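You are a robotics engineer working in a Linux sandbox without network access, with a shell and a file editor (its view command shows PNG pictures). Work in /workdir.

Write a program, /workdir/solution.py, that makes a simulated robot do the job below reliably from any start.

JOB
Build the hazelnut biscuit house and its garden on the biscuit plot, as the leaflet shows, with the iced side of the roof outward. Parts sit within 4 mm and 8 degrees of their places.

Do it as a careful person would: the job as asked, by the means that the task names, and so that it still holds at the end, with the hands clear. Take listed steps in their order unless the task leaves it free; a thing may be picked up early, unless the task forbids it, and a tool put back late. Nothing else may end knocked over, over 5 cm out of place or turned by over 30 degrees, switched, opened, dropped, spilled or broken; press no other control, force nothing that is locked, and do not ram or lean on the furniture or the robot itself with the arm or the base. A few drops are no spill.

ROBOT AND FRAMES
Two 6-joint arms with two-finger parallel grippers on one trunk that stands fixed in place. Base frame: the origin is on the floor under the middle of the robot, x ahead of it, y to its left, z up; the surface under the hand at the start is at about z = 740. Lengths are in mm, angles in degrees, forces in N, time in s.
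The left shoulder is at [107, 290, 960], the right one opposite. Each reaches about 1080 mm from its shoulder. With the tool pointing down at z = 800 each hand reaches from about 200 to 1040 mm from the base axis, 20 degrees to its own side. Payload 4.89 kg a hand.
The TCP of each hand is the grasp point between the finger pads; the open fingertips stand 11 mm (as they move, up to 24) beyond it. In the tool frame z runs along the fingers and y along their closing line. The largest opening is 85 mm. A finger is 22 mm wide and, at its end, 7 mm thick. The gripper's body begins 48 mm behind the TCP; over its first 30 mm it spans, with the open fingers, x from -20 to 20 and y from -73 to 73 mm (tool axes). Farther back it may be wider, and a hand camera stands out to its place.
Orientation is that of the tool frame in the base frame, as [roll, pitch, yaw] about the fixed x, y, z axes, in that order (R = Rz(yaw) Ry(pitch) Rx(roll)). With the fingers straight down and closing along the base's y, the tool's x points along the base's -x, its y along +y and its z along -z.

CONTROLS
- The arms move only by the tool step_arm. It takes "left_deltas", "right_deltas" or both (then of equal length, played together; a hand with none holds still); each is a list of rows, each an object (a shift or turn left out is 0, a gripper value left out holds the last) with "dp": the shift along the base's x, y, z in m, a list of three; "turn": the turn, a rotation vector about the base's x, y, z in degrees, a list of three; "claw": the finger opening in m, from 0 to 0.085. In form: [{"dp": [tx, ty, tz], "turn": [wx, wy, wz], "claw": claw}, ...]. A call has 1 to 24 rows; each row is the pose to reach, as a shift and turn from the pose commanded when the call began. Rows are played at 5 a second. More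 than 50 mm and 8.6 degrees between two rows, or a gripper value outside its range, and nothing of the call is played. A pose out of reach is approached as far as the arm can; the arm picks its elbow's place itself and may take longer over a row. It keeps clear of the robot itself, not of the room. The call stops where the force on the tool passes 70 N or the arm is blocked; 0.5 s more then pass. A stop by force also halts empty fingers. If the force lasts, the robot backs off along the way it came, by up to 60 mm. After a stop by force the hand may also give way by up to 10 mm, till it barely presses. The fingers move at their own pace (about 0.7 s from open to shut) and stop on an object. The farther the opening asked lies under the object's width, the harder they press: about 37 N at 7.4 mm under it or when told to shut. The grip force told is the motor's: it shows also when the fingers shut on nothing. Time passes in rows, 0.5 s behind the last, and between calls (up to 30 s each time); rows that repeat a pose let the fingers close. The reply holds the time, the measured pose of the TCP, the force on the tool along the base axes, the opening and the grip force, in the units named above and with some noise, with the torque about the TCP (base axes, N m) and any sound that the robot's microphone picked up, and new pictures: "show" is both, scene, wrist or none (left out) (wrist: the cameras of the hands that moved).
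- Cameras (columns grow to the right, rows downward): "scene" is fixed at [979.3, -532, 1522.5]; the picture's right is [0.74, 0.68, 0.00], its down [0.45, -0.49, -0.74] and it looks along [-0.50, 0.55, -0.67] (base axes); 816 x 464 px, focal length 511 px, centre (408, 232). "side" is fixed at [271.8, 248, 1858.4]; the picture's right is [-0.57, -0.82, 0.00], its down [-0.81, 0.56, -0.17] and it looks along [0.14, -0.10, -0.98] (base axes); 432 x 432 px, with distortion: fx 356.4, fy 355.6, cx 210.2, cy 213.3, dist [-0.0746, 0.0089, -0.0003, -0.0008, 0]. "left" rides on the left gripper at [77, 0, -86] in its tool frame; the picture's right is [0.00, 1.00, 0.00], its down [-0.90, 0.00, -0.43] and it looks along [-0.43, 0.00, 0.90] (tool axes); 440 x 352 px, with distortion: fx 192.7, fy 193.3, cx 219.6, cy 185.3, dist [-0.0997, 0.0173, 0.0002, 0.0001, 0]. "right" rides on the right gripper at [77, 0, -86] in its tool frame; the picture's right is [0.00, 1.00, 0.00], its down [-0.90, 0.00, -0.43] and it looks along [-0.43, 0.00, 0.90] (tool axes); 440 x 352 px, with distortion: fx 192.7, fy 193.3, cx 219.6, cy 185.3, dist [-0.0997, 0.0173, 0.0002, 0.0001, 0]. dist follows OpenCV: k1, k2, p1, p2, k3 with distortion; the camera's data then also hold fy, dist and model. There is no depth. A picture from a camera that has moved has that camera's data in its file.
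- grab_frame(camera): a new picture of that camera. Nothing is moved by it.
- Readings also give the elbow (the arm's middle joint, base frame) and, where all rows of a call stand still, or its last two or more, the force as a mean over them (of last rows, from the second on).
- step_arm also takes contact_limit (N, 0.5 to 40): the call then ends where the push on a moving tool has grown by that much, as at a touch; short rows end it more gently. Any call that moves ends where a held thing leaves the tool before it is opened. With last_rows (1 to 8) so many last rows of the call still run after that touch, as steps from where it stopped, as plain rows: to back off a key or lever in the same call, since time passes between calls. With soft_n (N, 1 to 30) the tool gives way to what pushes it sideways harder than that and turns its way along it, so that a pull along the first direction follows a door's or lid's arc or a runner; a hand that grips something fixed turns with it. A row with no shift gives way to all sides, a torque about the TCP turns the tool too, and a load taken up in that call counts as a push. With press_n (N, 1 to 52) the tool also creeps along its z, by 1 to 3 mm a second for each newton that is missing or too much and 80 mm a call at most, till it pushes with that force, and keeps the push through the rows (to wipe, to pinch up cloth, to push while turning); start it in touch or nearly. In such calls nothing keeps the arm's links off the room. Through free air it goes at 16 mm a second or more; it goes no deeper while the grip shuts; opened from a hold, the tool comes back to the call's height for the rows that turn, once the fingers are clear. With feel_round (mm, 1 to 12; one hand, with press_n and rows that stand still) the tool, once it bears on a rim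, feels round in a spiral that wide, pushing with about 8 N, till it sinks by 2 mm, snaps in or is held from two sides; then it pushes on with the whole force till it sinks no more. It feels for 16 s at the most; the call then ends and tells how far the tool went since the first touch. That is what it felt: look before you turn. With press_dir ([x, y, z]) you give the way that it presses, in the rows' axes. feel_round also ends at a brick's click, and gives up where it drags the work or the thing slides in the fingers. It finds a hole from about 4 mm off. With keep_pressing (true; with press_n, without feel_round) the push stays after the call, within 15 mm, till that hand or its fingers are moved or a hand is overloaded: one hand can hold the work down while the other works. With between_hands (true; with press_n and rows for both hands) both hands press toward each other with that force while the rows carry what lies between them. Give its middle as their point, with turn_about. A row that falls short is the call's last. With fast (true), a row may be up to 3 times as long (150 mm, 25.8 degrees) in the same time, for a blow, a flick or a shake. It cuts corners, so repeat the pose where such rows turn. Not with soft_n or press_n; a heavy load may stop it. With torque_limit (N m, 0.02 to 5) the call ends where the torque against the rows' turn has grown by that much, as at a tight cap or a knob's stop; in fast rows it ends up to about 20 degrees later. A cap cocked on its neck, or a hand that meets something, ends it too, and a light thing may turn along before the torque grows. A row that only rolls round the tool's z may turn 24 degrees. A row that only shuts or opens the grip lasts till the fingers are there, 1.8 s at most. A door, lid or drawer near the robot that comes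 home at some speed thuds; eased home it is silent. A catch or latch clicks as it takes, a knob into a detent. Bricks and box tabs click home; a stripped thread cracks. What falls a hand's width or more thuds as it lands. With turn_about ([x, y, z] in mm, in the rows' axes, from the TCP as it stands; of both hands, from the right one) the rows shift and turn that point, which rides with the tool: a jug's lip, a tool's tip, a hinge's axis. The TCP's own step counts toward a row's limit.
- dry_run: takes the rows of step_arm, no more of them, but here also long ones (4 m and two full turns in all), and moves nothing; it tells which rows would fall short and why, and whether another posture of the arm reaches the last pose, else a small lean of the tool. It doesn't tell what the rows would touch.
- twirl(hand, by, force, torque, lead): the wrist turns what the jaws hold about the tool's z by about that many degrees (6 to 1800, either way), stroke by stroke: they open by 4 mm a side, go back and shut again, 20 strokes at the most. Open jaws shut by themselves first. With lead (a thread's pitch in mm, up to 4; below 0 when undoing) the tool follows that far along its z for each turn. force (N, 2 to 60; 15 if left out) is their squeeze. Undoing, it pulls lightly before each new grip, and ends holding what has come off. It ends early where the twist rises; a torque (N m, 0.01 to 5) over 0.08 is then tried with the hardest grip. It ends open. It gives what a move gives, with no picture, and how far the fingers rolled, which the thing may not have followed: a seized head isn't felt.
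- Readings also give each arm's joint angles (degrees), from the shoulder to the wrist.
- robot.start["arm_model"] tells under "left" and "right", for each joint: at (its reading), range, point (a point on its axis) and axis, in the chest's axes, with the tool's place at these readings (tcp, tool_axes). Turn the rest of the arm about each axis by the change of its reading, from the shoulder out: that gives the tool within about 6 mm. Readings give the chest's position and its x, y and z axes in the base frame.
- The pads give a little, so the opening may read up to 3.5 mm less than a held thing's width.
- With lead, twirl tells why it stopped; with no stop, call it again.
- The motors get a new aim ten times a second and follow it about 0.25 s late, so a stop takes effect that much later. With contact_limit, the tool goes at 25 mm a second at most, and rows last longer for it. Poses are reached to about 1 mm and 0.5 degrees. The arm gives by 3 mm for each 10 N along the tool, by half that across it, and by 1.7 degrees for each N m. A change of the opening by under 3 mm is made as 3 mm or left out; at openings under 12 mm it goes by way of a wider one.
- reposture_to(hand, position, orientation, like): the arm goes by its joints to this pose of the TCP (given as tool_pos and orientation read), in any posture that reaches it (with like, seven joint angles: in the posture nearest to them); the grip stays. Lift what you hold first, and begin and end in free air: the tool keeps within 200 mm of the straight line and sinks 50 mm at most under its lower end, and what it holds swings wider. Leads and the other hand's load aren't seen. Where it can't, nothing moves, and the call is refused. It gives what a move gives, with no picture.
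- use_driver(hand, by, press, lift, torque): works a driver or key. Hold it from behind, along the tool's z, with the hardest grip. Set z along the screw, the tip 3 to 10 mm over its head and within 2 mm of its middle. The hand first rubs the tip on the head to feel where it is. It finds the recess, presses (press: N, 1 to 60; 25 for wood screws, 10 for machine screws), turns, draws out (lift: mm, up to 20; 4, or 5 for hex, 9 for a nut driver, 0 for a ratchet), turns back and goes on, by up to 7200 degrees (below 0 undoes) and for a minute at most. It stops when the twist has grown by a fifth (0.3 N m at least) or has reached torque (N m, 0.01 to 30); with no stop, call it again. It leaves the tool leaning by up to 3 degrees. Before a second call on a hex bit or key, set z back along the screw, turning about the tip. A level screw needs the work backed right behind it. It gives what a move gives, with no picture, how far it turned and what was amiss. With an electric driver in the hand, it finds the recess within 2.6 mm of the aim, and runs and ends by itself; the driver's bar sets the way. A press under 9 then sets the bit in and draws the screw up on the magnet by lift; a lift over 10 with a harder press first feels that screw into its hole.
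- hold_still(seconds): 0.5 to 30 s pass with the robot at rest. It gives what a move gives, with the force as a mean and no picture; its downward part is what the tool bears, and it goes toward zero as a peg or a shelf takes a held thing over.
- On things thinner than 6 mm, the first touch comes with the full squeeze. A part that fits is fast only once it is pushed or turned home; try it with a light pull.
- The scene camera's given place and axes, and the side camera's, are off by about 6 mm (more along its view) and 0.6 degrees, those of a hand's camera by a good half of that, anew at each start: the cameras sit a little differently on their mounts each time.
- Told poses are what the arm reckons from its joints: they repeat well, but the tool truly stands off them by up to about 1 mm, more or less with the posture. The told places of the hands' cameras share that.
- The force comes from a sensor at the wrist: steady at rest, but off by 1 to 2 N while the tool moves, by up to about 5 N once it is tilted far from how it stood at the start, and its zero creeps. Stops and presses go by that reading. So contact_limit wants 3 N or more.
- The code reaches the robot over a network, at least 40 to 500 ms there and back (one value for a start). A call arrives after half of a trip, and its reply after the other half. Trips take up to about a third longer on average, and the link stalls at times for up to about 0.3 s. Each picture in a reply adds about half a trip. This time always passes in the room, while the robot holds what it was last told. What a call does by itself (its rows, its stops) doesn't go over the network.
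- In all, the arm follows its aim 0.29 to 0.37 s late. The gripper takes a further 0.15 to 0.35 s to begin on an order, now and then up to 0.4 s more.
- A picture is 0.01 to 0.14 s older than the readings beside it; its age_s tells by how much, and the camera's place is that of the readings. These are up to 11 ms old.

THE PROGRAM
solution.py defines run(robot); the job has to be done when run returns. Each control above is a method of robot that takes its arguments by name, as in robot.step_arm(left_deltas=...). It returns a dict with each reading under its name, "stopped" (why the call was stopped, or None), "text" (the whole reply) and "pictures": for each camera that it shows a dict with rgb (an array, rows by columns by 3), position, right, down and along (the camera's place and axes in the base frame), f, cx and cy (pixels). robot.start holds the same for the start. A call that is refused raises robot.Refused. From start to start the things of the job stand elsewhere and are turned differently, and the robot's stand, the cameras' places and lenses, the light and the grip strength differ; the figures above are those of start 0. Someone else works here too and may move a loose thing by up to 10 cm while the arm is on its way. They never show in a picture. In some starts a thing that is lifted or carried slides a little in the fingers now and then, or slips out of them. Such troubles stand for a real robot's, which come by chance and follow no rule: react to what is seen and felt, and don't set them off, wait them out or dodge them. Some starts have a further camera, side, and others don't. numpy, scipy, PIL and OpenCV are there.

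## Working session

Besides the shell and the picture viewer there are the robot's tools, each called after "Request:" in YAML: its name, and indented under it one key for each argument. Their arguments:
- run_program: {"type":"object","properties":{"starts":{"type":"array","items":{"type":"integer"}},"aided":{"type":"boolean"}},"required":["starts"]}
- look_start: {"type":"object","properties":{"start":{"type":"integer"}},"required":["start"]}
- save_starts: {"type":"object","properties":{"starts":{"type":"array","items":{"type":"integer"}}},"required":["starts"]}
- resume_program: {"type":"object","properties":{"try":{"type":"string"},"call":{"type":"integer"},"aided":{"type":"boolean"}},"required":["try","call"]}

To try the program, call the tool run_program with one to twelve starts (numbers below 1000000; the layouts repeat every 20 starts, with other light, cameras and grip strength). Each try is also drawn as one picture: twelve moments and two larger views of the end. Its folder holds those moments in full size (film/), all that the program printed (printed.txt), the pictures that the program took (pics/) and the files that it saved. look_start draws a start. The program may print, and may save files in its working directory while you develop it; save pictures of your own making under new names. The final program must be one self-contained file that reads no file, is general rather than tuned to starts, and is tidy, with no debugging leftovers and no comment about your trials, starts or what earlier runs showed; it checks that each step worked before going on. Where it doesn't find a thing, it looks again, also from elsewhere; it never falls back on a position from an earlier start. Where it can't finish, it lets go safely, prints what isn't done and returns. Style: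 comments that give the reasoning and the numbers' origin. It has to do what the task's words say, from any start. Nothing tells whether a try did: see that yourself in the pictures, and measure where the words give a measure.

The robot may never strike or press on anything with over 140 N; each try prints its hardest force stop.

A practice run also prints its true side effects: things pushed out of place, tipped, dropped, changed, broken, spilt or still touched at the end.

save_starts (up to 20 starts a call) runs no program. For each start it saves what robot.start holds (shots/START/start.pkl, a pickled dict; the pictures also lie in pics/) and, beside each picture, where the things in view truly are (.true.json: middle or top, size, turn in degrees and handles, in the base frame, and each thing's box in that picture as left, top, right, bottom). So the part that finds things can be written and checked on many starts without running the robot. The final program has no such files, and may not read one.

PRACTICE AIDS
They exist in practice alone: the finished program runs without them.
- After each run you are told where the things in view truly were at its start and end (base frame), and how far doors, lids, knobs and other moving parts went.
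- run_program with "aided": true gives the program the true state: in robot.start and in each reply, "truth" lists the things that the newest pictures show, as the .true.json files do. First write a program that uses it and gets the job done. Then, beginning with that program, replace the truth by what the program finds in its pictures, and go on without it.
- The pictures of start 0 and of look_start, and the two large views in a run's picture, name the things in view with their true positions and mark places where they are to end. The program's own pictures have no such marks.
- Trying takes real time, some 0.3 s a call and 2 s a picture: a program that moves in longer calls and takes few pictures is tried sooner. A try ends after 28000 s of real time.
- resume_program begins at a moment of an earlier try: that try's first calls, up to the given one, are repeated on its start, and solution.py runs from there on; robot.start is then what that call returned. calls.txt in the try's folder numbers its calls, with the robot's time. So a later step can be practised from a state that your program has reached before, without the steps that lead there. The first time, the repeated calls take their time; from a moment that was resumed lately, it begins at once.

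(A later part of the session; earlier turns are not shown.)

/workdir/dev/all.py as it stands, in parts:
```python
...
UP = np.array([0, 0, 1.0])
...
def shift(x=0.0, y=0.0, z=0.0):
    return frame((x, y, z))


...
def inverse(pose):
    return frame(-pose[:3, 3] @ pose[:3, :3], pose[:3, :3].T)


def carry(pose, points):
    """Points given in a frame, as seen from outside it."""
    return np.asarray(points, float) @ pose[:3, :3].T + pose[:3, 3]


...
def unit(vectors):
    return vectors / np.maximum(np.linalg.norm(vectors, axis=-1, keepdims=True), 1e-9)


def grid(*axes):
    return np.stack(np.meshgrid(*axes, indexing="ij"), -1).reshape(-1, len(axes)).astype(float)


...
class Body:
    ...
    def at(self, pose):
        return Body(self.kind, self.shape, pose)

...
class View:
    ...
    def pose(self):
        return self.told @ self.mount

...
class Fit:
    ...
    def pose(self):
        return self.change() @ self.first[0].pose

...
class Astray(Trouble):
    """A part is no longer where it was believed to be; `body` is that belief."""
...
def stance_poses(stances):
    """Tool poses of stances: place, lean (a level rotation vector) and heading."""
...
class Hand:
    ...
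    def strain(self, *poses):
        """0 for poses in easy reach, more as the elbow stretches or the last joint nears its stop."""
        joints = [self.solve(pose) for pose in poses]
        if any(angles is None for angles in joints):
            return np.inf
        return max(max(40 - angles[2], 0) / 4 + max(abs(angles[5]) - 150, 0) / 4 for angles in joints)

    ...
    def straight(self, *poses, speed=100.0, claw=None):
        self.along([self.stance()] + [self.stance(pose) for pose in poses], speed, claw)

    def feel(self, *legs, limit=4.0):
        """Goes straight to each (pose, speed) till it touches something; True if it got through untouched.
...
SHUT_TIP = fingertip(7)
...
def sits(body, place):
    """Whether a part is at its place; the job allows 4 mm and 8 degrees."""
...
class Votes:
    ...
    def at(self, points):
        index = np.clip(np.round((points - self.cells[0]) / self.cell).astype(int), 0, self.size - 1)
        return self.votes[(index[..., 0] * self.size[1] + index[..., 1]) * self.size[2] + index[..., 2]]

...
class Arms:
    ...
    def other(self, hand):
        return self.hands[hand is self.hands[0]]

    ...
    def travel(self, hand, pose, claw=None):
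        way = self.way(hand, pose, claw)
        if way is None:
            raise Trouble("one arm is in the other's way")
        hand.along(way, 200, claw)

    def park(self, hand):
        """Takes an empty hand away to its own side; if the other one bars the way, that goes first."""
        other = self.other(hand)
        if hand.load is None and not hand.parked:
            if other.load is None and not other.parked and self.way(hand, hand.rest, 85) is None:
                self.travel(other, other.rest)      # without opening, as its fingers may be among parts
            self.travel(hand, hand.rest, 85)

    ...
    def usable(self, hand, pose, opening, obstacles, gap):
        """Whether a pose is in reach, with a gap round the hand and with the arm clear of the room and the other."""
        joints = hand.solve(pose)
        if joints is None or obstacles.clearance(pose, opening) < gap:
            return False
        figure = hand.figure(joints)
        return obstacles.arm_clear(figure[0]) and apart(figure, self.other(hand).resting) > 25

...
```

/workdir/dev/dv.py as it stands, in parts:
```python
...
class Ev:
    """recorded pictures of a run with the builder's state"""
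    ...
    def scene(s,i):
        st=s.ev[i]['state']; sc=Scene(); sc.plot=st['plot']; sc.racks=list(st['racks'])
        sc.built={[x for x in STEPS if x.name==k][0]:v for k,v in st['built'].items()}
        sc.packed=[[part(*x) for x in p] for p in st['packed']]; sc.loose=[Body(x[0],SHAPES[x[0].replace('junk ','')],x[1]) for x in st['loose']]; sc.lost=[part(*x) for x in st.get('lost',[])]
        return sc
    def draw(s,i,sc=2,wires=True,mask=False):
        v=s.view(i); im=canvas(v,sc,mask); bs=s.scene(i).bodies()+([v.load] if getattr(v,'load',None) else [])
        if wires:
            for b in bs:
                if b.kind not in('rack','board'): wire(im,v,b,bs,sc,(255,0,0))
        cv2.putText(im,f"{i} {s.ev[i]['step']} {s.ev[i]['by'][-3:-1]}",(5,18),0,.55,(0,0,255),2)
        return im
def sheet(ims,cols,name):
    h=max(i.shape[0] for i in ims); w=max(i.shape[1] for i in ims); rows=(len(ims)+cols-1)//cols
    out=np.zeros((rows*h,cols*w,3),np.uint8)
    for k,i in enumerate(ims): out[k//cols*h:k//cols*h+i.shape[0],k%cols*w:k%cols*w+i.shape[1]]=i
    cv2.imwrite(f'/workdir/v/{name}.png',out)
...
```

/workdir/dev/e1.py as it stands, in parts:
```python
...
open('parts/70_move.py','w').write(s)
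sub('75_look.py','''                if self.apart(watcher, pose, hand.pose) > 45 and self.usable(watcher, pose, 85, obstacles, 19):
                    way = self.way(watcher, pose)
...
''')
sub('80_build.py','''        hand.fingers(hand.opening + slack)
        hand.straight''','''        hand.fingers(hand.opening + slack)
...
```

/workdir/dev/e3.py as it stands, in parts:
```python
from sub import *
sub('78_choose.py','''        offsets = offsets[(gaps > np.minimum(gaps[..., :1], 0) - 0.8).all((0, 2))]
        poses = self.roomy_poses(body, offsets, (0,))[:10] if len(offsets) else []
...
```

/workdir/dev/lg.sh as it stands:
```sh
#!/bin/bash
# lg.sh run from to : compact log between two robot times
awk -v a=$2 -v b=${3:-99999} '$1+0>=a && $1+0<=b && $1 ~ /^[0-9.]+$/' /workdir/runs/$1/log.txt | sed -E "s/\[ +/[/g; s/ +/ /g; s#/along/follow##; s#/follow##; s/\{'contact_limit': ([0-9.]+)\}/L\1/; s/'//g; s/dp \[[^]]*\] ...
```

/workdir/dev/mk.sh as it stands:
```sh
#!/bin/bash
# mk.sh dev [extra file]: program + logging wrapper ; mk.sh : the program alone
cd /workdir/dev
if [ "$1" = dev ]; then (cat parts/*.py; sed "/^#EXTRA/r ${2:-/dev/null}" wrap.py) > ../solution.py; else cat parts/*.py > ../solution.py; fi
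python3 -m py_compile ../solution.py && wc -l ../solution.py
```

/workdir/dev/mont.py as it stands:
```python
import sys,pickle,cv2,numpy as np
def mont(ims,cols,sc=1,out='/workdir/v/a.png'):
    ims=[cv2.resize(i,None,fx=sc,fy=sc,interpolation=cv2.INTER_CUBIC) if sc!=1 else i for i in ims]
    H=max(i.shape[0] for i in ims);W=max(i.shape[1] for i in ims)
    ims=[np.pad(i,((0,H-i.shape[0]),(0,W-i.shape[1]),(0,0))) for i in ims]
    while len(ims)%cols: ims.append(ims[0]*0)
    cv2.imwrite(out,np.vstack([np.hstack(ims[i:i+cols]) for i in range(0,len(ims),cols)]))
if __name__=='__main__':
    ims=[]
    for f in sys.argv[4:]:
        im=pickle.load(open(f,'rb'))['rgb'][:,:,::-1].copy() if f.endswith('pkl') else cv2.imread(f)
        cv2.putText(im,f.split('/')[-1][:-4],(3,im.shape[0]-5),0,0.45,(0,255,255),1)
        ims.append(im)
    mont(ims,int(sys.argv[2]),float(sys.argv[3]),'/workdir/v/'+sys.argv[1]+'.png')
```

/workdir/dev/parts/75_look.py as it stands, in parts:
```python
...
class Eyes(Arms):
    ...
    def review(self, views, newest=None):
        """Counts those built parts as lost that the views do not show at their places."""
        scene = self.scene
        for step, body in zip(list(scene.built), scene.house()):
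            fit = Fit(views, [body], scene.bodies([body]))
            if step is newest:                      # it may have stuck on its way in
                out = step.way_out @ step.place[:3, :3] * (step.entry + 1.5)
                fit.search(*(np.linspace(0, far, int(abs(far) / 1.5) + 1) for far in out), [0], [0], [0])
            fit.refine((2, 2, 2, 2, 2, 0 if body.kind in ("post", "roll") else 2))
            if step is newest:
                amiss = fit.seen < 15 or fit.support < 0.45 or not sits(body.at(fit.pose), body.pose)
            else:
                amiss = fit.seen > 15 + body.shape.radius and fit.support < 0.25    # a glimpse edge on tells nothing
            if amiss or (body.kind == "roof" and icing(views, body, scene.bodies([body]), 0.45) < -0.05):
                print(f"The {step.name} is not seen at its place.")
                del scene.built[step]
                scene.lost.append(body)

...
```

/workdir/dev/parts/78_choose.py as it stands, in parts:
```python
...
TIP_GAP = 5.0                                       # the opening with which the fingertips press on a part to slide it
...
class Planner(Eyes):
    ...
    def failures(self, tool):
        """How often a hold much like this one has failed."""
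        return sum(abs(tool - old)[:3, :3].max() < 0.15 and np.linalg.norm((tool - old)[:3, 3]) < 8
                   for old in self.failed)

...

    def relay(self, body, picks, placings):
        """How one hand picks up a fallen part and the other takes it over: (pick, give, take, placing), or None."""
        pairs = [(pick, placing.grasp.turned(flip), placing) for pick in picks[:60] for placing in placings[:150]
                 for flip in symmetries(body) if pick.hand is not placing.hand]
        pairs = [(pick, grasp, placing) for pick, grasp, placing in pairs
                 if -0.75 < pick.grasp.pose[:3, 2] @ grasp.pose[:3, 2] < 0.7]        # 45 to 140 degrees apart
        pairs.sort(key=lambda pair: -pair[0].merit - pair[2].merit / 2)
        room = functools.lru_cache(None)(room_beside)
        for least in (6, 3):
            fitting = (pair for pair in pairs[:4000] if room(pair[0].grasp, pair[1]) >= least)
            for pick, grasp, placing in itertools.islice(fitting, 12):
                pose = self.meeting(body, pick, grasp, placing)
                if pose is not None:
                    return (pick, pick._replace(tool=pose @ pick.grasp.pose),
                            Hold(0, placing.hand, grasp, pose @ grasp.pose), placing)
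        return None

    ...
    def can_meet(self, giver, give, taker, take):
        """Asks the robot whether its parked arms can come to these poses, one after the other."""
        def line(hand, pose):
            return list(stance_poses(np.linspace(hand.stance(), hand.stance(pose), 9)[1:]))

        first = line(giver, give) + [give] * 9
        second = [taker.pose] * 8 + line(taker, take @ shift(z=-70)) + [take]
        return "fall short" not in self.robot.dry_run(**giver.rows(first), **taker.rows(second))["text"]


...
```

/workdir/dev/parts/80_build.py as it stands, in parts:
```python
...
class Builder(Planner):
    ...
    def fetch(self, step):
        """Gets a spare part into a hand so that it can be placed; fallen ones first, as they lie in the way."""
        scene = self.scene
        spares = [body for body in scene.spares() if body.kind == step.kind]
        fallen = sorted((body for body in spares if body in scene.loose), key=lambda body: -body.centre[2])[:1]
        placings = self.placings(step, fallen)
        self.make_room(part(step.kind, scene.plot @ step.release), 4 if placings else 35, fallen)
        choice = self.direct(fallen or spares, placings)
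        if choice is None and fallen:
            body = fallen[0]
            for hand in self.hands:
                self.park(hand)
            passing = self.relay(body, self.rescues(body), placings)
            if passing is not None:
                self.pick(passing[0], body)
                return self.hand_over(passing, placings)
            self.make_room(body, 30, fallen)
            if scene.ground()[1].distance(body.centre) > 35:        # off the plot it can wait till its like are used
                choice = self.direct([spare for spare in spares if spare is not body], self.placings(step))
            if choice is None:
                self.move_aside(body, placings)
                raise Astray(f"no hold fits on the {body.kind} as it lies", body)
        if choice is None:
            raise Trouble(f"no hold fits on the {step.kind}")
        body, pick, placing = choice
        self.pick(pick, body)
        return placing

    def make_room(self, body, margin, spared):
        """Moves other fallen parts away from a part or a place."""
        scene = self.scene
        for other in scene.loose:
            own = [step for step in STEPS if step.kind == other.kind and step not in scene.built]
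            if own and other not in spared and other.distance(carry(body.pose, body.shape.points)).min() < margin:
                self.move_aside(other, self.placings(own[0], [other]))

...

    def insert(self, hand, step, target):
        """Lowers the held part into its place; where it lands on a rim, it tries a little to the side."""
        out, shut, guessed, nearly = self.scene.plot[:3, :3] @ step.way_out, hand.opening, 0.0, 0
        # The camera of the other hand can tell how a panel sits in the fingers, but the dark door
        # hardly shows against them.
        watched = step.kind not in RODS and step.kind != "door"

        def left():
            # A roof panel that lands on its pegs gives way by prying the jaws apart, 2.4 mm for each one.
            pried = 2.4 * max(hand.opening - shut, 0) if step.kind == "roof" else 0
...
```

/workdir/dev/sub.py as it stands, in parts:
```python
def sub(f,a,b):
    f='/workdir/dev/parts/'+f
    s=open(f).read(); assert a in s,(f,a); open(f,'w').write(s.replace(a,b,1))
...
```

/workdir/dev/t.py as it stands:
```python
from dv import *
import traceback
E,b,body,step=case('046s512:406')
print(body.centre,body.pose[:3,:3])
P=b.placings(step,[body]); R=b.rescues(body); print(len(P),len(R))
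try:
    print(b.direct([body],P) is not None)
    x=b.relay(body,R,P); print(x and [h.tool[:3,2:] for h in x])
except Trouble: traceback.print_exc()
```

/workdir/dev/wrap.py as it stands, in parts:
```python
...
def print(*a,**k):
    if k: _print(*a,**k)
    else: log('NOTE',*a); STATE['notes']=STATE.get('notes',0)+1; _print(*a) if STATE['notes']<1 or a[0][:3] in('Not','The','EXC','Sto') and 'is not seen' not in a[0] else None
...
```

```bash
cd /workdir/dev; cp -r parts parts_bak_046; cat > /tmp/ed.py <<'EOF'
from sub import *
sub('78_choose.py','line(taker, take @ shift(z=-70))','line(taker, take @ shift(z=-100))')
sub('75_look.py','''            if step is newest:
                amiss = fit.seen < 15 or fit.support < 0.45 or not sits(body.at(fit.pose), body.pose)
            else:
                amiss = fit.seen > 15 + body.shape.radius and fit.support < 0.25    # a glimpse edge on tells nothing
''','''            seated = sits(body.at(fit.pose), body.pose)
            if step is newest:
                amiss = fit.seen < 15 or fit.support < 0.45 or not seated
            else:
                # A glimpse edge on tells nothing, and only the last views, from all round, measure every part well.
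                amiss = fit.seen > 15 + body.shape.radius and (
                    fit.support < 0.25 or (newest is None and fit.support > 0.6 and not seated))
''')
sub('78_choose.py','''    def relay(self, body, picks, placings):
''','''    def patting(self, roof, step):
        """How shut fingers can press on a roof panel that sits too high on its pegs: (hand, tool), or None."""
        place, obstacles = self.scene.plot @ step.place, self.scene.obstacles([roof])
        x, y, z = carry(inverse(place), roof.centre)
        if roof.pose[:3, 1] @ place[:3, 1] < np.cos(np.radians(15)) or np.hypot(x, z) > 4 or y > step.entry + 6:
            return None
        # Between the gables, where it stands out most; the tool's pose is that at which it would be home.
        spots = carry(place, grid([-28, 28], [3.5], [-15, 20]))
        spot = spots[np.argmin(carry(inverse(roof.pose), spots)[:, 1])]
        for lean, heading, hand in itertools.product((35, 20), range(0, 360, 45), self.hands):
            tool = stance_poses([*spot, *unit(np.cross(UP, place[:3, 1]))[:2] * lean, heading])[0] @ shift(z=-SHUT_TIP)
            if (self.usable(hand, tool @ shift(z=-5), TIP_GAP, obstacles, 3)
                    and hand.strain(tool, tool @ shift(z=-45)) < 4):
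                return hand, tool
        return None

    def relay(self, body, picks, placings):
''')
sub('80_build.py','''        placings = self.placings(step, fallen)
        self.make_room(''','''        if fallen and step.kind == "roof":
            self.pat(fallen[0], step)
        placings = self.placings(step, fallen)
        self.make_room(''')
sub('80_build.py','''    def insert(self, hand, step, target):
''','''    def pat(self, roof, step):
        """Presses a roof panel home if it only sits too high, twice at the most; then it has to be seen anew."""
        choice = self.patting(roof, step)
        if choice is not None and self.failures(choice[1]) < 2:
            hand, tool = choice
            self.failed.append(tool)
            self.park(self.other(hand))
            self.travel(hand, tool @ shift(z=-45), TIP_GAP)
            hand.feel((tool @ shift(z=-25), 20), (tool @ shift(z=3), 5), limit=6)
            hand.straight(tool @ shift(z=-45), speed=60)
            raise Astray("the roof panel had to be pressed home", roof)

    def insert(self, hand, step, target):
''')
EOF
python /tmp/ed.py; PYTHONPATH=. python /tmp/ed.py 2>&1 | tail -3; cat sub.py; grep -n "def patting\|def pat(" parts/*.py; python t.py
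```

```text
def sub(f,a,b):
    f='/workdir/dev/parts/'+f
    s=open(f).read(); assert a in s,(f,a); open(f,'w').write(s.replace(a,b,1))
def cut(f,a,b,new):
    f='/workdir/dev/parts/'+f
    s=open(f).read(); i=s.index(a); j=s.index(b,i) if b else len(s); open(f,'w').write(s[:i]+new+s[j:])
parts/78_choose.py:141:    def patting(self, roof, step):
parts/80_build.py:188:    def pat(self, roof, step):
[743.39 180.84 759.5 ] [[ 0.14 -0.    0.99]
 [-0.99  0.    0.14]
 [ 0.   -1.    0.  ]]
290 144
False
[array([[  0.  , 743.88],
       [ -0.  , 180.91],
       [ -1.  , 775.15]]), array([[  0.29, 735.76],
       [ -0.41,  86.06],
       [ -0.87, 817.64]]), array([[ -0.5 , 749.44],
       [  0.71,  66.52],
       [ -0.5 , 813.34]]), array([[  0.  , 799.92],
       [  0.  , -16.3 ],
       [ -1.  , 790.5 ]])]Traceback (most recent call last):
  File "/tmp/ed.py", line 1, in <module>
    from sub import *
ModuleNotFoundError: No module named 'sub'
```

```bash
cd /workdir/dev; python rs.py 046s501:224 1
```

```text
2677 ../solution.py
046_start501 call 1296
```

Request:
resume_program:
  try: "046_start501"
  call: 1296

```text
start 501: the program ran to its end; ended at 2642 s after 85 calls; force stops 0; side effects: none; picture: runs/047_start501/film.png
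truly, at the start (base frame, mm): biscuit plot middle [471.0, 86.0, 750.0], turned -96.0 degrees; biscuit wall middle [328.0, -214.0, 785.0], turned -96.0 degrees; window gable middle [582.0, -240.0, 808.0], turned -96.0 degrees; roof panel middle [480.0, -230.0, 796.0], turned 61.0 degrees; fir tree foot middle [525.0, 435.0, 775.0], turned -90.0 degrees; fir tree crown middle [576.0, 435.0, 786.0], turned -90.0 degrees; gate post middle [372.0, 465.0, 776.0], turned -90.0 degrees; biscuit wall middle [379.0, -219.0, 785.0], turned -96.0 degrees; doorway gable middle [531.0, -235.0, 808.0], turned -96.0 degrees; roof panel middle [430.0, -225.0, 796.0], turned 61.0 degrees; fir tree foot middle [525.0, 335.0, 775.0], turned -90.0 degrees; fir tree crown middle [576.0, 335.0, 786.0], turned -90.0 degrees; gate post middle [321.0, 465.0, 776.0], turned -90.0 degrees; biscuit fence middle [474.0, 435.0, 768.0], turned -90.0 degrees; biscuit fence middle [474.0, 335.0, 768.0], turned -90.0 degrees; biscuit fence middle [423.0, 435.0, 768.0], turned -90.0 degrees
truly, at the end (base frame, mm): biscuit plot middle [471.0, 86.0, 750.0], turned -96.0 degrees; biscuit wall middle [490.0, 131.0, 788.0], turned 174.0 degrees; window gable middle [531.0, 78.0, 820.0], turned -96.0 degrees; roof panel middle [488.0, 122.0, 847.0], turned -96.0 degrees; fir tree foot middle [542.0, 192.0, 779.0], turned 84.0 degrees; fir tree crown middle [543.0, 192.0, 798.0], turned 174.0 degrees; gate post middle [374.0, 121.0, 778.0], turned -96.0 degrees; biscuit wall middle [481.0, 36.0, 788.0], turned 174.0 degrees; doorway gable middle [440.0, 89.0, 820.0], turned -96.0 degrees; roof panel middle [481.0, 45.0, 847.0], turned 83.0 degrees; fir tree foot middle [520.0, -32.0, 779.0], turned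 -96.0 degrees; fir tree crown middle [519.0, -31.0, 798.0], turned -6.0 degrees; gate post middle [369.0, 70.0, 778.0], turned 129.0 degrees; biscuit fence middle [449.0, 220.0, 771.0], turned -6.0 degrees; biscuit fence middle [364.0, 12.0, 771.0], turned -95.0 degrees; biscuit fence middle [380.0, 180.0, 771.0], turned -95.0 degrees
The house and its garden are built.
```

```bash
cd /workdir/dev; grep -v "picture\|park/\|views/" /workdir/runs/047_start501/log.txt | grep -i "NOTE\|pat\|roof\|TROUBLE" | cut -c1-220 | head -40
```

```text
 2499.4   fit ['work', 'check', 'review'] roof 1 step [-0.55  5.24 -0.78  0.06  0.37  5.74]  sup 0.74 seen 374
 2499.4 NOTE The left roof panel is not seen at its place.
 2499.4   fit ['work', 'check', 'review'] roof 1 step [-0.06 -0.14  0.04 -0.02 -0.99 -0.57]  sup 0.89 seen 338
 2518.9   fit ['find', 'search', 'match'] roof 1 step [-0.17 -2.45  1.56  4.31 -0.42  1.43]  sup 0.80 seen 520
 2518.9   fit ['find', 'search', 'match'] roof 1 step [-0.94  4.63 -2.91  3.28 -4.84 -4.44]  sup 0.80 seen 520
 2518.9   fit ['find', 'search', 'match'] roof 1 step [ -5.53 -10.86   5.88   7.35   2.86   4.86]  sup 0.80 seen 525
 2518.9   fit ['find', 'search', 'match'] roof 1 step [ -0.17   5.2   -6.78 -13.75  -7.69   1.78]  sup 0.80 seen 520
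 2518.9   fit ['find', 'search', 'match'] roof 1 step [-1.06 -1.6  -2.22 11.39 -2.89  1.88]  sup 0.46 seen 430
 2518.9   fit ['find', 'search', 'match'] roof 1 step [-0.97 -2.31 -0.31  1.03 -1.02  3.46]  sup 0.10 seen 296
 2518.9   fit ['find', 'search', 'match'] roof 1 step [-0.54  5.69 -1.17 -0.58  0.28  6.07]  sup 0.81 seen 521
 2518.9   fit ['find', 'search', 'match'] roof 1 step [-0.57  5.6  -1.08 -0.58  0.26  6.05]  sup 0.81 seen 521
 2518.9   fit ['find', 'search', 'match'] roof 1 step [-0.57 -6.38 -1.07 -0.58  0.27  6.05]  sup 0.80 seen 522
 2518.9   fit ['find', 'search', 'match'] roof 1 step [ 0.    0.01 -0.01 -0.   -0.01  0.  ]  sup 0.80 seen 520
 2518.9   fit ['find', 'search', 'match'] roof 1 step [ 0.   -0.01  0.   -0.    0.01 -0.  ]  sup 0.81 seen 520
 2518.9   fit ['find', 'search', 'match'] roof 1 step [-0.    0.01  0.01  0.   -0.01 -0.  ]  sup 0.81 seen 520
 2518.9   fit ['work', 'find', 'search'] roof 1 step [-9. -9.  0.  0.  0. -4.]  sup 0.00 seen 0
 2518.9   fit ['work', 'find', 'search'] roof 1 step [-9. -9.  0.  0.  0. -4.]  sup 0.00 seen 0
 2518.9   fit ['work', 'find', 'search'] roof 1 step [-6.02 -1.63  0.02  0.    0.    3.07]  sup 0.29 seen 226
 2518.9   fit ['work', 'find', 'search'] roof 1 step [-8.53 -2.41  0.02  0.    0.    3.  ]  sup 0.21 seen 327
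 2546.4   fit ['find', 'search', 'match'] roof 1 step [-2.13 -1.71 -0.53 -1.45 -0.82  0.29]  sup 0.81 seen 1118
 2546.4   fit ['find', 'search', 'match'] roof 1 step [ 1.68  4.37  1.93 -1.86 -2.36  5.58]  sup 0.81 seen 1119
 2546.4   fit ['find', 'search', 'match'] roof 1 step [ -3.69 -11.93  -9.34  25.03  -4.33  -1.08]  sup 0.80 seen 1091
 2546.4   fit ['find', 'search', 'match'] roof 1 step [ -2.83  12.69  -8.64 -24.63  -4.19   5.74]  sup 0.56 seen 995
 2546.4   fit ['find', 'search', 'match'] roof 1 step [-1.93 -2.05 -8.71 17.34 -1.5   1.6 ]  sup 0.31 seen 924
 2546.4   fit ['find', 'search', 'match'] roof 1 step [ -1.32   5.99  -7.81 -19.98  -1.77   2.37]  sup 0.35 seen 948
 2546.4   fit ['find', 'search', 'match'] roof 1 step [-0.48  5.78 -0.92 -0.57  0.31  6.1 ]  sup 0.81 seen 1112
 2546.4   fit ['find', 'search', 'match'] roof 1 step [-0.51  5.69 -0.83 -0.57  0.29  6.09]  sup 0.81 seen 1112
 2546.4   fit ['find', 'search', 'match'] roof 1 step [-0.51 -6.27 -0.87 -0.72  0.27  6.08]  sup 0.81 seen 1118
 2546.4   fit ['find', 'search', 'match'] roof 1 step [ 0.06 -0.08 -0.26  0.01 -0.03 -0.03]  sup 0.80 seen 1115
 2546.4   fit ['find', 'search', 'match'] roof 1 step [-0.01  0.01 -0.   -0.   -0.01  0.01]  sup 0.80 seen 1115
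 2546.4   fit ['find', 'search', 'match'] roof 1 step [-0.01 -0.01 -0.   -0.    0.01 -0.01]  sup 0.81 seen 1115
 2546.4   fit ['find', 'search', 'match'] roof 1 step [ 0.01  0.01  0.    0.   -0.01 -0.01]  sup 0.80 seen 1115
 2546.4   fit ['work', 'find', 'search'] roof 1 step [-9. -9.  0.  0.  0. -4.]  sup 0.00 seen 0
 2546.4   fit ['work', 'find', 'search'] roof 1 step [-9. -9.  0.  0.  0. -4.]  sup 0.00 seen 0
 2546.4   fit ['work', 'find', 'search'] roof 1 step [-0.82 -2.32  0.03  0.    0.    2.15]  sup 0.19 seen 457
 2546.4   fit ['work', 'find', 'search'] roof 1 step [-4.05 -2.72  0.06  0.    0.    2.96]  sup 0.13 seen 672
 2546.4 ===== left roof panel
 2564.8    #48 r pat/feel/follow 24 dp [ -1.49 -21.71 -31.5 ] {'contact_limit': 6} -> [518.6 124.9 889.5] [-145.    -3.   179.3] F [-1.9 -0.6  0.8] w 5.7 0.1  
 2570.6    #49 r pat/feel/follow 10 dp [-0.85 -5.72 -8.3 ] {'contact_limit': 6} -> [518.1 121.3 884.2] [-145.4   -3.5  178.8] F [-0.9  0.7 -0.1] w 5.7 0.0 stopped in row 10 (right hand): the force on the tool changed by 
 2575.3 !!!!! TROUBLE the roof panel had to be pressed home
```

```bash
cd /workdir/dev; grep "pat/\|NOTE\|'check'.*roof\|'check'.*roll" /workdir/runs/047_start501/log.txt | cut -c1-240; python - <<'EOF'
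from dv import *
E=Ev('047_start501'); n=len(E.ev)
sheet([E.draw(i,1,False) for i in (1,2,3,n-4,n-3,n-2)],3,'a')
EOF
```

```text
 2499.4   fit ['work', 'check', 'review'] roof 1 step [-0.55  5.24 -0.78  0.06  0.37  5.74]  sup 0.74 seen 374
 2499.4 NOTE The left roof panel is not seen at its place.
 2499.4   fit ['work', 'check', 'review'] roof 1 step [-0.06 -0.14  0.04 -0.02 -0.99 -0.57]  sup 0.89 seen 338
 2499.4   fit ['work', 'check', 'review'] roll 1 step [-0.28 -1.24 -0.03 -0.24  0.01  0.  ]  sup 0.59 seen 344
 2546.4 NOTE found roof [490. 126. 850.] up [ 0.07 -0.7  -0.71] err None pictures to 14
 2564.8    #48 r pat/feel/follow 24 dp [ -1.49 -21.71 -31.5 ] {'contact_limit': 6} -> [518.6 124.9 889.5] [-145.    -3.   179.3] F [-1.9 -0.6  0.8] w 5.7 0.1  
 2570.6    #49 r pat/feel/follow 10 dp [-0.85 -5.72 -8.3 ] {'contact_limit': 6} -> [518.1 121.3 884.2] [-145.4   -3.5  178.8] F [-0.9  0.7 -0.1] w 5.7 0.0 stopped in row 10 (right hand): the force on the tool changed by as much as was asked
 2575.3 NOTE Left roof panel: the roof panel had to be pressed home.
 2627.4 NOTE found roof [489. 120. 847.] up [ 0.01  0.71 -0.71] err None pictures to 24
 2641.8 NOTE The house and its garden are built.
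```

View /workdir/v/a.png

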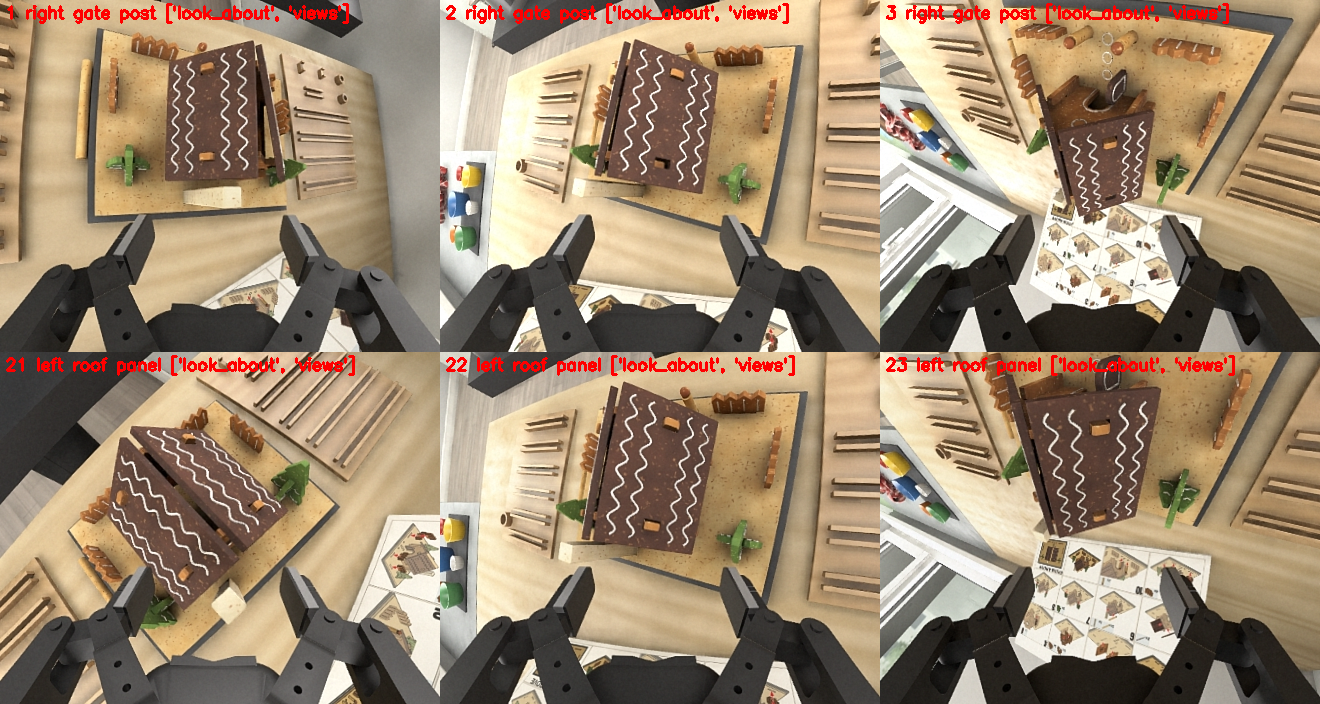

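```bash
cd /workdir/dev; cat parts/20_see.py; python - <<'EOF'
from dv import *
E=Ev('046_start501')
for i,e in enumerate(E.ev):
    if 86<=i<=132: print(i,round(e['readings']['clock']),e['cam'],e['step'],e['by'][-4:-1],end=' | ')
EOF
```

```text
# ----------------------------------------------------------------------------- the gripper

def gripper_boxes(opening):
    """The hand as boxes (least corner, most corner) in the tool frame.

    The jaws swing on links, so the tips come 13 mm forward as they shut.  The widths were
    measured in pictures of one hand taken by the other.
    """
    half, tip = opening / 2, fingertip(opening)
    boxes = [((-20, -45, -75), (20, 45, -48)), ((-38, -42, -150), (38, 42, -75)),
             ((-57, -18, -122), (-30, 18, -83)), ((38, -22, -116), (100, 22, -83))]
    knuckle = min(half + 31, 68)
    for x, inner, outer, back, front in (
            (11, half, half + 7, 38, 0), (7.5, half, half + 14, 40, 6),
            (15, half + 4, half + 22, 47, 38), (16, half + 4, knuckle + 3, 58, 44),
            (19, 6, (knuckle + 70) / 2 + 3, 72, 58), (19.5, 6, 68, 100, 72)):
        for a, b in ((inner, outer), (-outer, -inner)):
            boxes.append(((-x, a, tip - back), (x, b, tip - front)))
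    return np.array(boxes, float)


@functools.lru_cache(None)
def gripper_shapes(opening):
    return [Shape([box(*(least + most)[:2] / 2, *(most - least)[:2])], least[2], most[2], pitch=6.0)
            for least, most in gripper_boxes(opening)]


def fingertip(opening):
    """How far the tips stand beyond the TCP: 11 mm open, 24.5 mm shut, along the links' arc."""
    return float(np.interp(opening, [0, 12, 30, 50, 70, 85], [24.5, 24.5, 23.3, 20.5, 15.8, 11]))


# ----------------------------------------------------------------------------- pictures

class View:
    """A picture with its camera; `mount` is the correction found for the camera's told pose."""

    def __init__(self, picture, mount=np.eye(4), hands=(), tint=(0.0, 0.0)):
        self.rgb = np.asarray(picture["rgb"], np.float32)
        self.told = frame(picture["position"], np.array([picture[k] for k in ("right", "down", "along")], float).T)
        self.mount, self.tint = mount, tint
        self.focal = np.array([picture["f"], picture.get("fy", picture["f"])], float)
        self.middle = np.array([picture["cx"], picture["cy"]], float)
        self.distortion = np.array(picture.get("dist", [0] * 5), float)
        self.maps = {}
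        self.clear = self._mask(hands)

    @property
    def pose(self):
        return self.told @ self.mount

    def project(self, points, camera=None):
        local = carry(inverse(self.pose if camera is None else camera), points)
        flat = np.clip(local[..., :2] / np.maximum(local[..., 2:], 1e-3), -3, 3)
        x, y = flat[..., 0], flat[..., 1]
        r2 = x * x + y * y
        k1, k2, p1, p2, _ = self.distortion
        skew = np.stack([2 * p1 * x * y + p2 * (r2 + 2 * x * x), p1 * (r2 + 2 * y * y) + 2 * p2 * x * y], -1)
        near = np.minimum(r2, 3.0)                  # the lens model holds only inside the picture
        return (flat * (1 + k1 * near + k2 * near * near)[..., None] + skew) * self.focal + self.middle

    def trace(self, bodies):
        """For every second pixel, the distance to the body that it should show and that body's index."""
        rows, columns = (np.arange(0, size, 2) for size in self.clear.shape)
        pixels = np.ascontiguousarray(grid(rows, columns)[:, None, ::-1])
        lens = np.array([[self.focal[0], 0, self.middle[0]], [0, self.focal[1], self.middle[1]], [0, 0, 1]])
        flat = cv2.undistortPoints(pixels, lens, self.distortion)[:, 0]
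        rays = unit(np.c_[flat, np.ones(len(flat))]) @ self.pose[:3, :3].T
        return (a.reshape(len(rows), -1) for a in first_hits(bodies, self.pose[:3, 3], rays))

    def hues(self):
        """Log red/green, log blue/green and log brightness, each about 0 on the table's wood."""
        logs = np.log(cv2.GaussianBlur(self.rgb, (0, 0), 0.6) + 8)
        green = logs[..., 1]
        return (logs[..., 0] - green - 0.125 - self.tint[0], logs[..., 2] - green + 0.24 - self.tint[1],
                green - np.percentile(green[self.clear > 0], 70))

    def likeness(self, colour):
        """For each pixel, from 0 to 1, how well it fits a kind of biscuit.

        All the wood lies on the line red = -blue / 2, lit or shaded.  Orange and chocolate
        lie 0.12 and 0.17 to its red side, green far to the other, and the golden rods are
        0.24 less blue than the table.  The pale wafer differs from wood in brightness alone.
        """
        if not self.maps:
            red, blue, light = self.hues()
            off_wood = red + blue / 2

            def ramp(value, zero, one):
                return np.clip((value - zero) / (one - zero), 0, 1)

            self.maps = {
                "biscuit": ramp(light, -1.3, 0.0),
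                "orange": ramp(off_wood, 0.02, 0.09) * ramp(red, 0.07, 0.19) * ramp(blue, 0.0, -0.12),
                "dark": ramp(off_wood, 0.03, 0.11) * ramp(blue, -0.12, -0.02) * ramp(light, -0.1, -0.5),
                "green": ramp(off_wood, -0.12, -0.36),
                "golden": ramp(blue, -0.08, -0.24) * ramp(off_wood, 0.1, 0.03) * ramp(red, -0.1, -0.02)
                          * ramp(light, -1.0, -0.6),
                "pale": ramp(light, -0.6, 0.3) * ramp(blue, -0.14, -0.06)}
            # White lines of icing, 2 mm wide, belong to the biscuit on both sides of them.
            white = cv2.dilate(ramp(blue, 0.0, 0.08) * ramp(light, -0.8, -0.45), np.ones((3, 3)))
            white = np.maximum(white, ramp(abs(off_wood), 0.04, 0.08))
            for name in ("orange", "dark", "green"):
                closed = cv2.morphologyEx(self.maps[name], cv2.MORPH_CLOSE, np.ones((7, 7)))
                self.maps[name] = np.maximum(self.maps[name], np.minimum(closed, white))
        return self.maps[colour]

    def paper(self):
        """1 on large white patches, such as the leaflet, and on what they enclose."""
        _, blue, light = self.hues()
        white = cv2.dilate(np.uint8((blue > 0.11) & (light > -0.6) & (self.clear > 0)), np.ones((5, 5)))
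        mask = np.zeros_like(self.clear)
        for patch in cv2.findContours(white, cv2.RETR_EXTERNAL, cv2.CHAIN_APPROX_SIMPLE)[0]:
            if min(cv2.minAreaRect(patch)[1]) > 40:     # twice as wide as the chimney in a close view
                cv2.fillPoly(mask, [patch], 1)
        return mask

    def edginess(self):
        """For each pixel, from 0 to 1, how near it lies to a sharp step in colour."""
        smooth = cv2.GaussianBlur(self.rgb, (0, 0), 1.0)
        slope = np.linalg.norm(np.concatenate(np.gradient(smooth, axis=(0, 1)), 2), axis=2)
        return cv2.GaussianBlur(np.clip((slope - 3) / 6, 0, 1), (0, 0), 1.0)

    def _mask(self, hands):
        """1 where the picture shows the room, 0 on the hands and on the rim."""
        mask = np.zeros(self.rgb.shape[:2], np.uint8)
        for tool, opening in hands:
            for least, most in np.delete(gripper_boxes(opening), [1, 2, 3], 0):     # those lie behind the camera
                corners = self.project(carry(tool, grid(*zip(least, most))))
                cv2.fillConvexPoly(mask, cv2.convexHull(np.round(corners).astype(np.int32)), 1)
        mask[[0, -1]] = mask[:, [0, -1]] = 1
        return 1 - cv2.dilate(mask, np.ones((7, 7), np.uint8)).astype(np.float32)

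86 866 left ridge roll ['find', 'look_about', 'views'] | 87 888 right ridge roll ['seize', 'close_views', 'views'] | 88 891 right ridge roll ['seize', 'close_views', 'views'] | 89 908 right ridge roll ['work', 'work', 'build'] | 90 917 right ridge roll ['build', 'close_views', 'views'] | 91 920 right ridge roll ['build', 'close_views', 'views'] | 92 926 right chimney ['seize', 'close_views', 'views'] | 93 929 right chimney ['seize', 'close_views', 'views'] | 94 949 right chimney ['work', 'work', 'build'] | 95 961 right chimney ['build', 'close_views', 'views'] | 96 964 right chimney ['build', 'close_views', 'views'] | 97 974 left left fir foot ['seize', 'close_views', 'views'] | 98 977 left left fir foot ['seize', 'close_views', 'views'] | 99 1017 left left fir foot ['find', 'look_about', 'views'] | 100 1022 left left fir foot ['find', 'look_about', 'views'] | 101 1030 left left fir foot ['find', 'look_about', 'views'] | 102 1036 left left fir foot ['find', 'look_about', 'views'] | 103 1039 left left fir foot ['find', 'look_about', 'views'] | 104 1047 left left fir foot ['find', 'look_about', 'views'] | 105 1053 left left fir foot ['find', 'look_about', 'views'] | 106 1063 left left fir foot ['find', 'look_about', 'views'] | 107 1069 left left fir foot ['find', 'look_about', 'views'] | 108 1074 left left fir foot ['find', 'look_about', 'views'] | 109 1103 left left fir foot ['seize', 'close_views', 'views'] | 110 1106 left left fir foot ['seize', 'close_views', 'views'] | 111 1161 left left fir foot ['find', 'look_about', 'views'] | 112 1166 left left fir foot ['find', 'look_about', 'views'] | 113 1174 left left fir foot ['find', 'look_about', 'views'] | 114 1180 left left fir foot ['find', 'look_about', 'views'] | 115 1183 left left fir foot ['find', 'look_about', 'views']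 | 116 1192 left left fir foot ['find', 'look_about', 'views'] | 117 1198 left left fir foot ['find', 'look_about', 'views'] | 118 1208 left left fir foot ['find', 'look_about', 'views'] | 119 1214 left left fir foot ['find', 'look_about', 'views'] | 120 1219 left left fir foot ['find', 'look_about', 'views'] | 121 1242 left left fir foot ['seize', 'close_views', 'views'] | 122 1244 left left fir foot ['seize', 'close_views', 'views'] | 123 1288 right left fir foot ['hand_over', 'close_views', 'views'] | 124 1291 right left fir foot ['hand_over', 'close_views', 'views'] | 125 1335 right left fir foot ['work', 'work', 'build'] | 126 1347 left left fir foot ['build', 'insert', 'watch'] | 127 1363 right left fir foot ['build', 'close_views', 'views'] | 128 1366 right left fir foot ['build', 'close_views', 'views'] | 129 1378 left right fir foot ['seize', 'close_views', 'views'] | 130 1380 left right fir foot ['seize', 'close_views', 'views'] | 131 1421 left right fir foot ['work', 'work', 'build'] | 132 1433 left right fir foot ['build', 'close_views', 'views'] | 
```

```bash
cd /workdir/dev; python - <<'EOF'
from dv import *
E=Ev('046_start501')
sheet([E.draw(i,1,False) for i in (95,104,109,110,116,121)],3,'a')
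EOF
W=200 ./lg.sh 046_start501 1100 1160
```

```text
 1101.7 #591 l along/follow 1 -> [537.4 194.2 852.2] [-179.8 30. 38.2] F [0.4 -1.2 0.2] w 69.1 0.1 
 1102.9 #592 picture 109 left seize/close_views/views/view
 1102.9 #594 l along/follow 9 -> [592. 123.6 853. ] [179.7 30.2 37.6] F [0.9 -0.9 0.3] w 69.1 0.1 
 1106.4 #595 picture 110 left seize/close_views/views/view
 1106.4 #596 l along/follow 10 -> [565. 159.2 796.8] [179.9 29.7 38.2] F [1.5 -1. 0.2] w 69.1 0.0 
 1109.9 #597 l feel/follow 7 L4 -> [564.7 158. 783.8] [179.9 29.7 38.2] F [1.5 -0.4 -0.3] w 69.1 0.1 
 1112.2 #598 l fingers/follow 2 -> [564.7 158. 783.8] [-179.7 30.1 38.4] F [1.6 -0.7 0.1] w 54.3 0.0 
 1114.0 #599 l fingers/follow 2 -> [564.8 158. 783.8] [-179.7 30.1 38.4] F [1.6 -0.5 0.1] w 62.4 0.1 
 1115.7 #600 l fingers/follow 2 -> [564.8 158. 783.8] [-179.7 30.1 38.4] F [1.6 -0.6 0. ] w 54.3 0.0 
 1117.5 #601 l fingers/follow 2 -> [564.8 158. 783.8] [-179.7 30.1 38.4] F [1.5 -0.6 0.2] w 62.4 0.1 
 1119.2 #602 l fingers/follow 2 -> [564.8 158. 783.8] [-179.7 30.1 38.4] F [1.6 -0.5 0.2] w 54.3 0.1 
 1121.0 #603 l fingers/follow 2 -> [564.8 158. 783.8] [-179.7 30.1 38.4] F [1.6 -0.6 0. ] w 62.4 0.0 
 1122.7 #604 l fingers/follow 2 -> [564.8 158. 783.8] [-179.7 30.1 38.4] F [1.6 -0.7 0.3] w 54.0 1.3 
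 1124.5 #605 l fingers/follow 2 -> [564.8 158. 783.8] [-179.7 30.1 38.4] F [1.6 -0.7 0.7] w 62.1 0.0 
 1126.2 #606 l fingers/follow 2 -> [564.8 158. 783.8] [-179.7 30.1 38.4] F [1.7 -0.7 0.6] w 54.0 0.2 
 1127.7 #607 l fingers/follow 2 -> [564.8 158. 783.9] [-179.7 30.1 38.4] F [1.5 -0.7 0.2] w 62.1 0.0 
 1129.9 #608 l fingers/follow 2 -> [564.8 158. 783.9] [-179.7 30.1 38.4] F [1.6 -0.5 0.4] w 54.0 1.4 
 1131.6 #609 l fingers/follow 2 -> [564.8 158. 783.9] [-179.7 30.1 38.4] F [1.8 -0.7 0.3] w 62.1 0.0 
 1133.4 #610 l fingers/follow 2 -> [564.9 158. 784.3] [-179.8 30.1 38.3] F [1.5 -0.9 1.8] w 53.2 1.1 
 1135.1 #611 l fingers/follow 2 -> [564.9 158.1 783.8] [-179.8 30.1 38.3] F [1.2 -0.5 0.2] w 62.1 0.2 
 1136.9 #612 l fingers/follow 2 -> [564.9 158.1 784. ] [-179.9 30.2 38.3] F [1. -0.7 0.8] w 54.0 0.7 
 1138.6 #613 l fingers/follow 2 -> [565. 158.1 784. ] [-179.9 30.2 38.3] F [1.2 -0.5 0. ] w 61.6 0.0 
 1140.3 #614 l fingers/follow 2 -> [565.1 158.5 784.6] [180. 30.2 38.3] F [1.1 -0.4 1.7] w 52.9 0.5 
 1142.1 #615 l fingers/follow 2 -> [565. 158.4 783.5] [180. 30.2 38.3] F [0.8 -0.7 -0.2] w 62.1 0.1 
 1143.8 #616 l fingers/follow 2 -> [565.1 158.4 783.7] [180. 30.2 38.2] F [0.9 -0.4 1.2] w 53.7 3.3 
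 1145.6 #617 l along/follow 4 -> [565.1 158.3 813.5] [180. 30.2 38.3] F [1.2 -0.7 -0.1] w 53.7 3.2 
 1147.6 #618 l along/follow 24 -> [546.7 175.6 871.7] [-180. 30.2 38.2] F [1.2 -1. 0.2] w 52.1 0.0 stopped in row 6 (left hand): the held thing left the tool; the commanded pose is now the measured on
 1149.8 !!!!! TROUBLE the foot slipped out of the fingers
 1149.8 NOTE Left fir foot: the foot slipped out of the fingers.
 1149.8 #619 l fingers/follow 2 -> [546.7 175.7 871.7] [-180. 30.2 38.2] F [1.3 -1.2 0.3] w 56.7 0.0 
 1151.5 #621 l along/follow 9 -> [564.5 189.5 950.9] [-180. 30.1 38.2] F [0.8 -1.1 -0.5] w 57.2 0.0 
 1154.6 #623 l along/follow 24 -> [585.4 173.9 941.6] [179.8 0.2 -179.9] F [1. -0.7 0.6] w 85.3 0.1 
```

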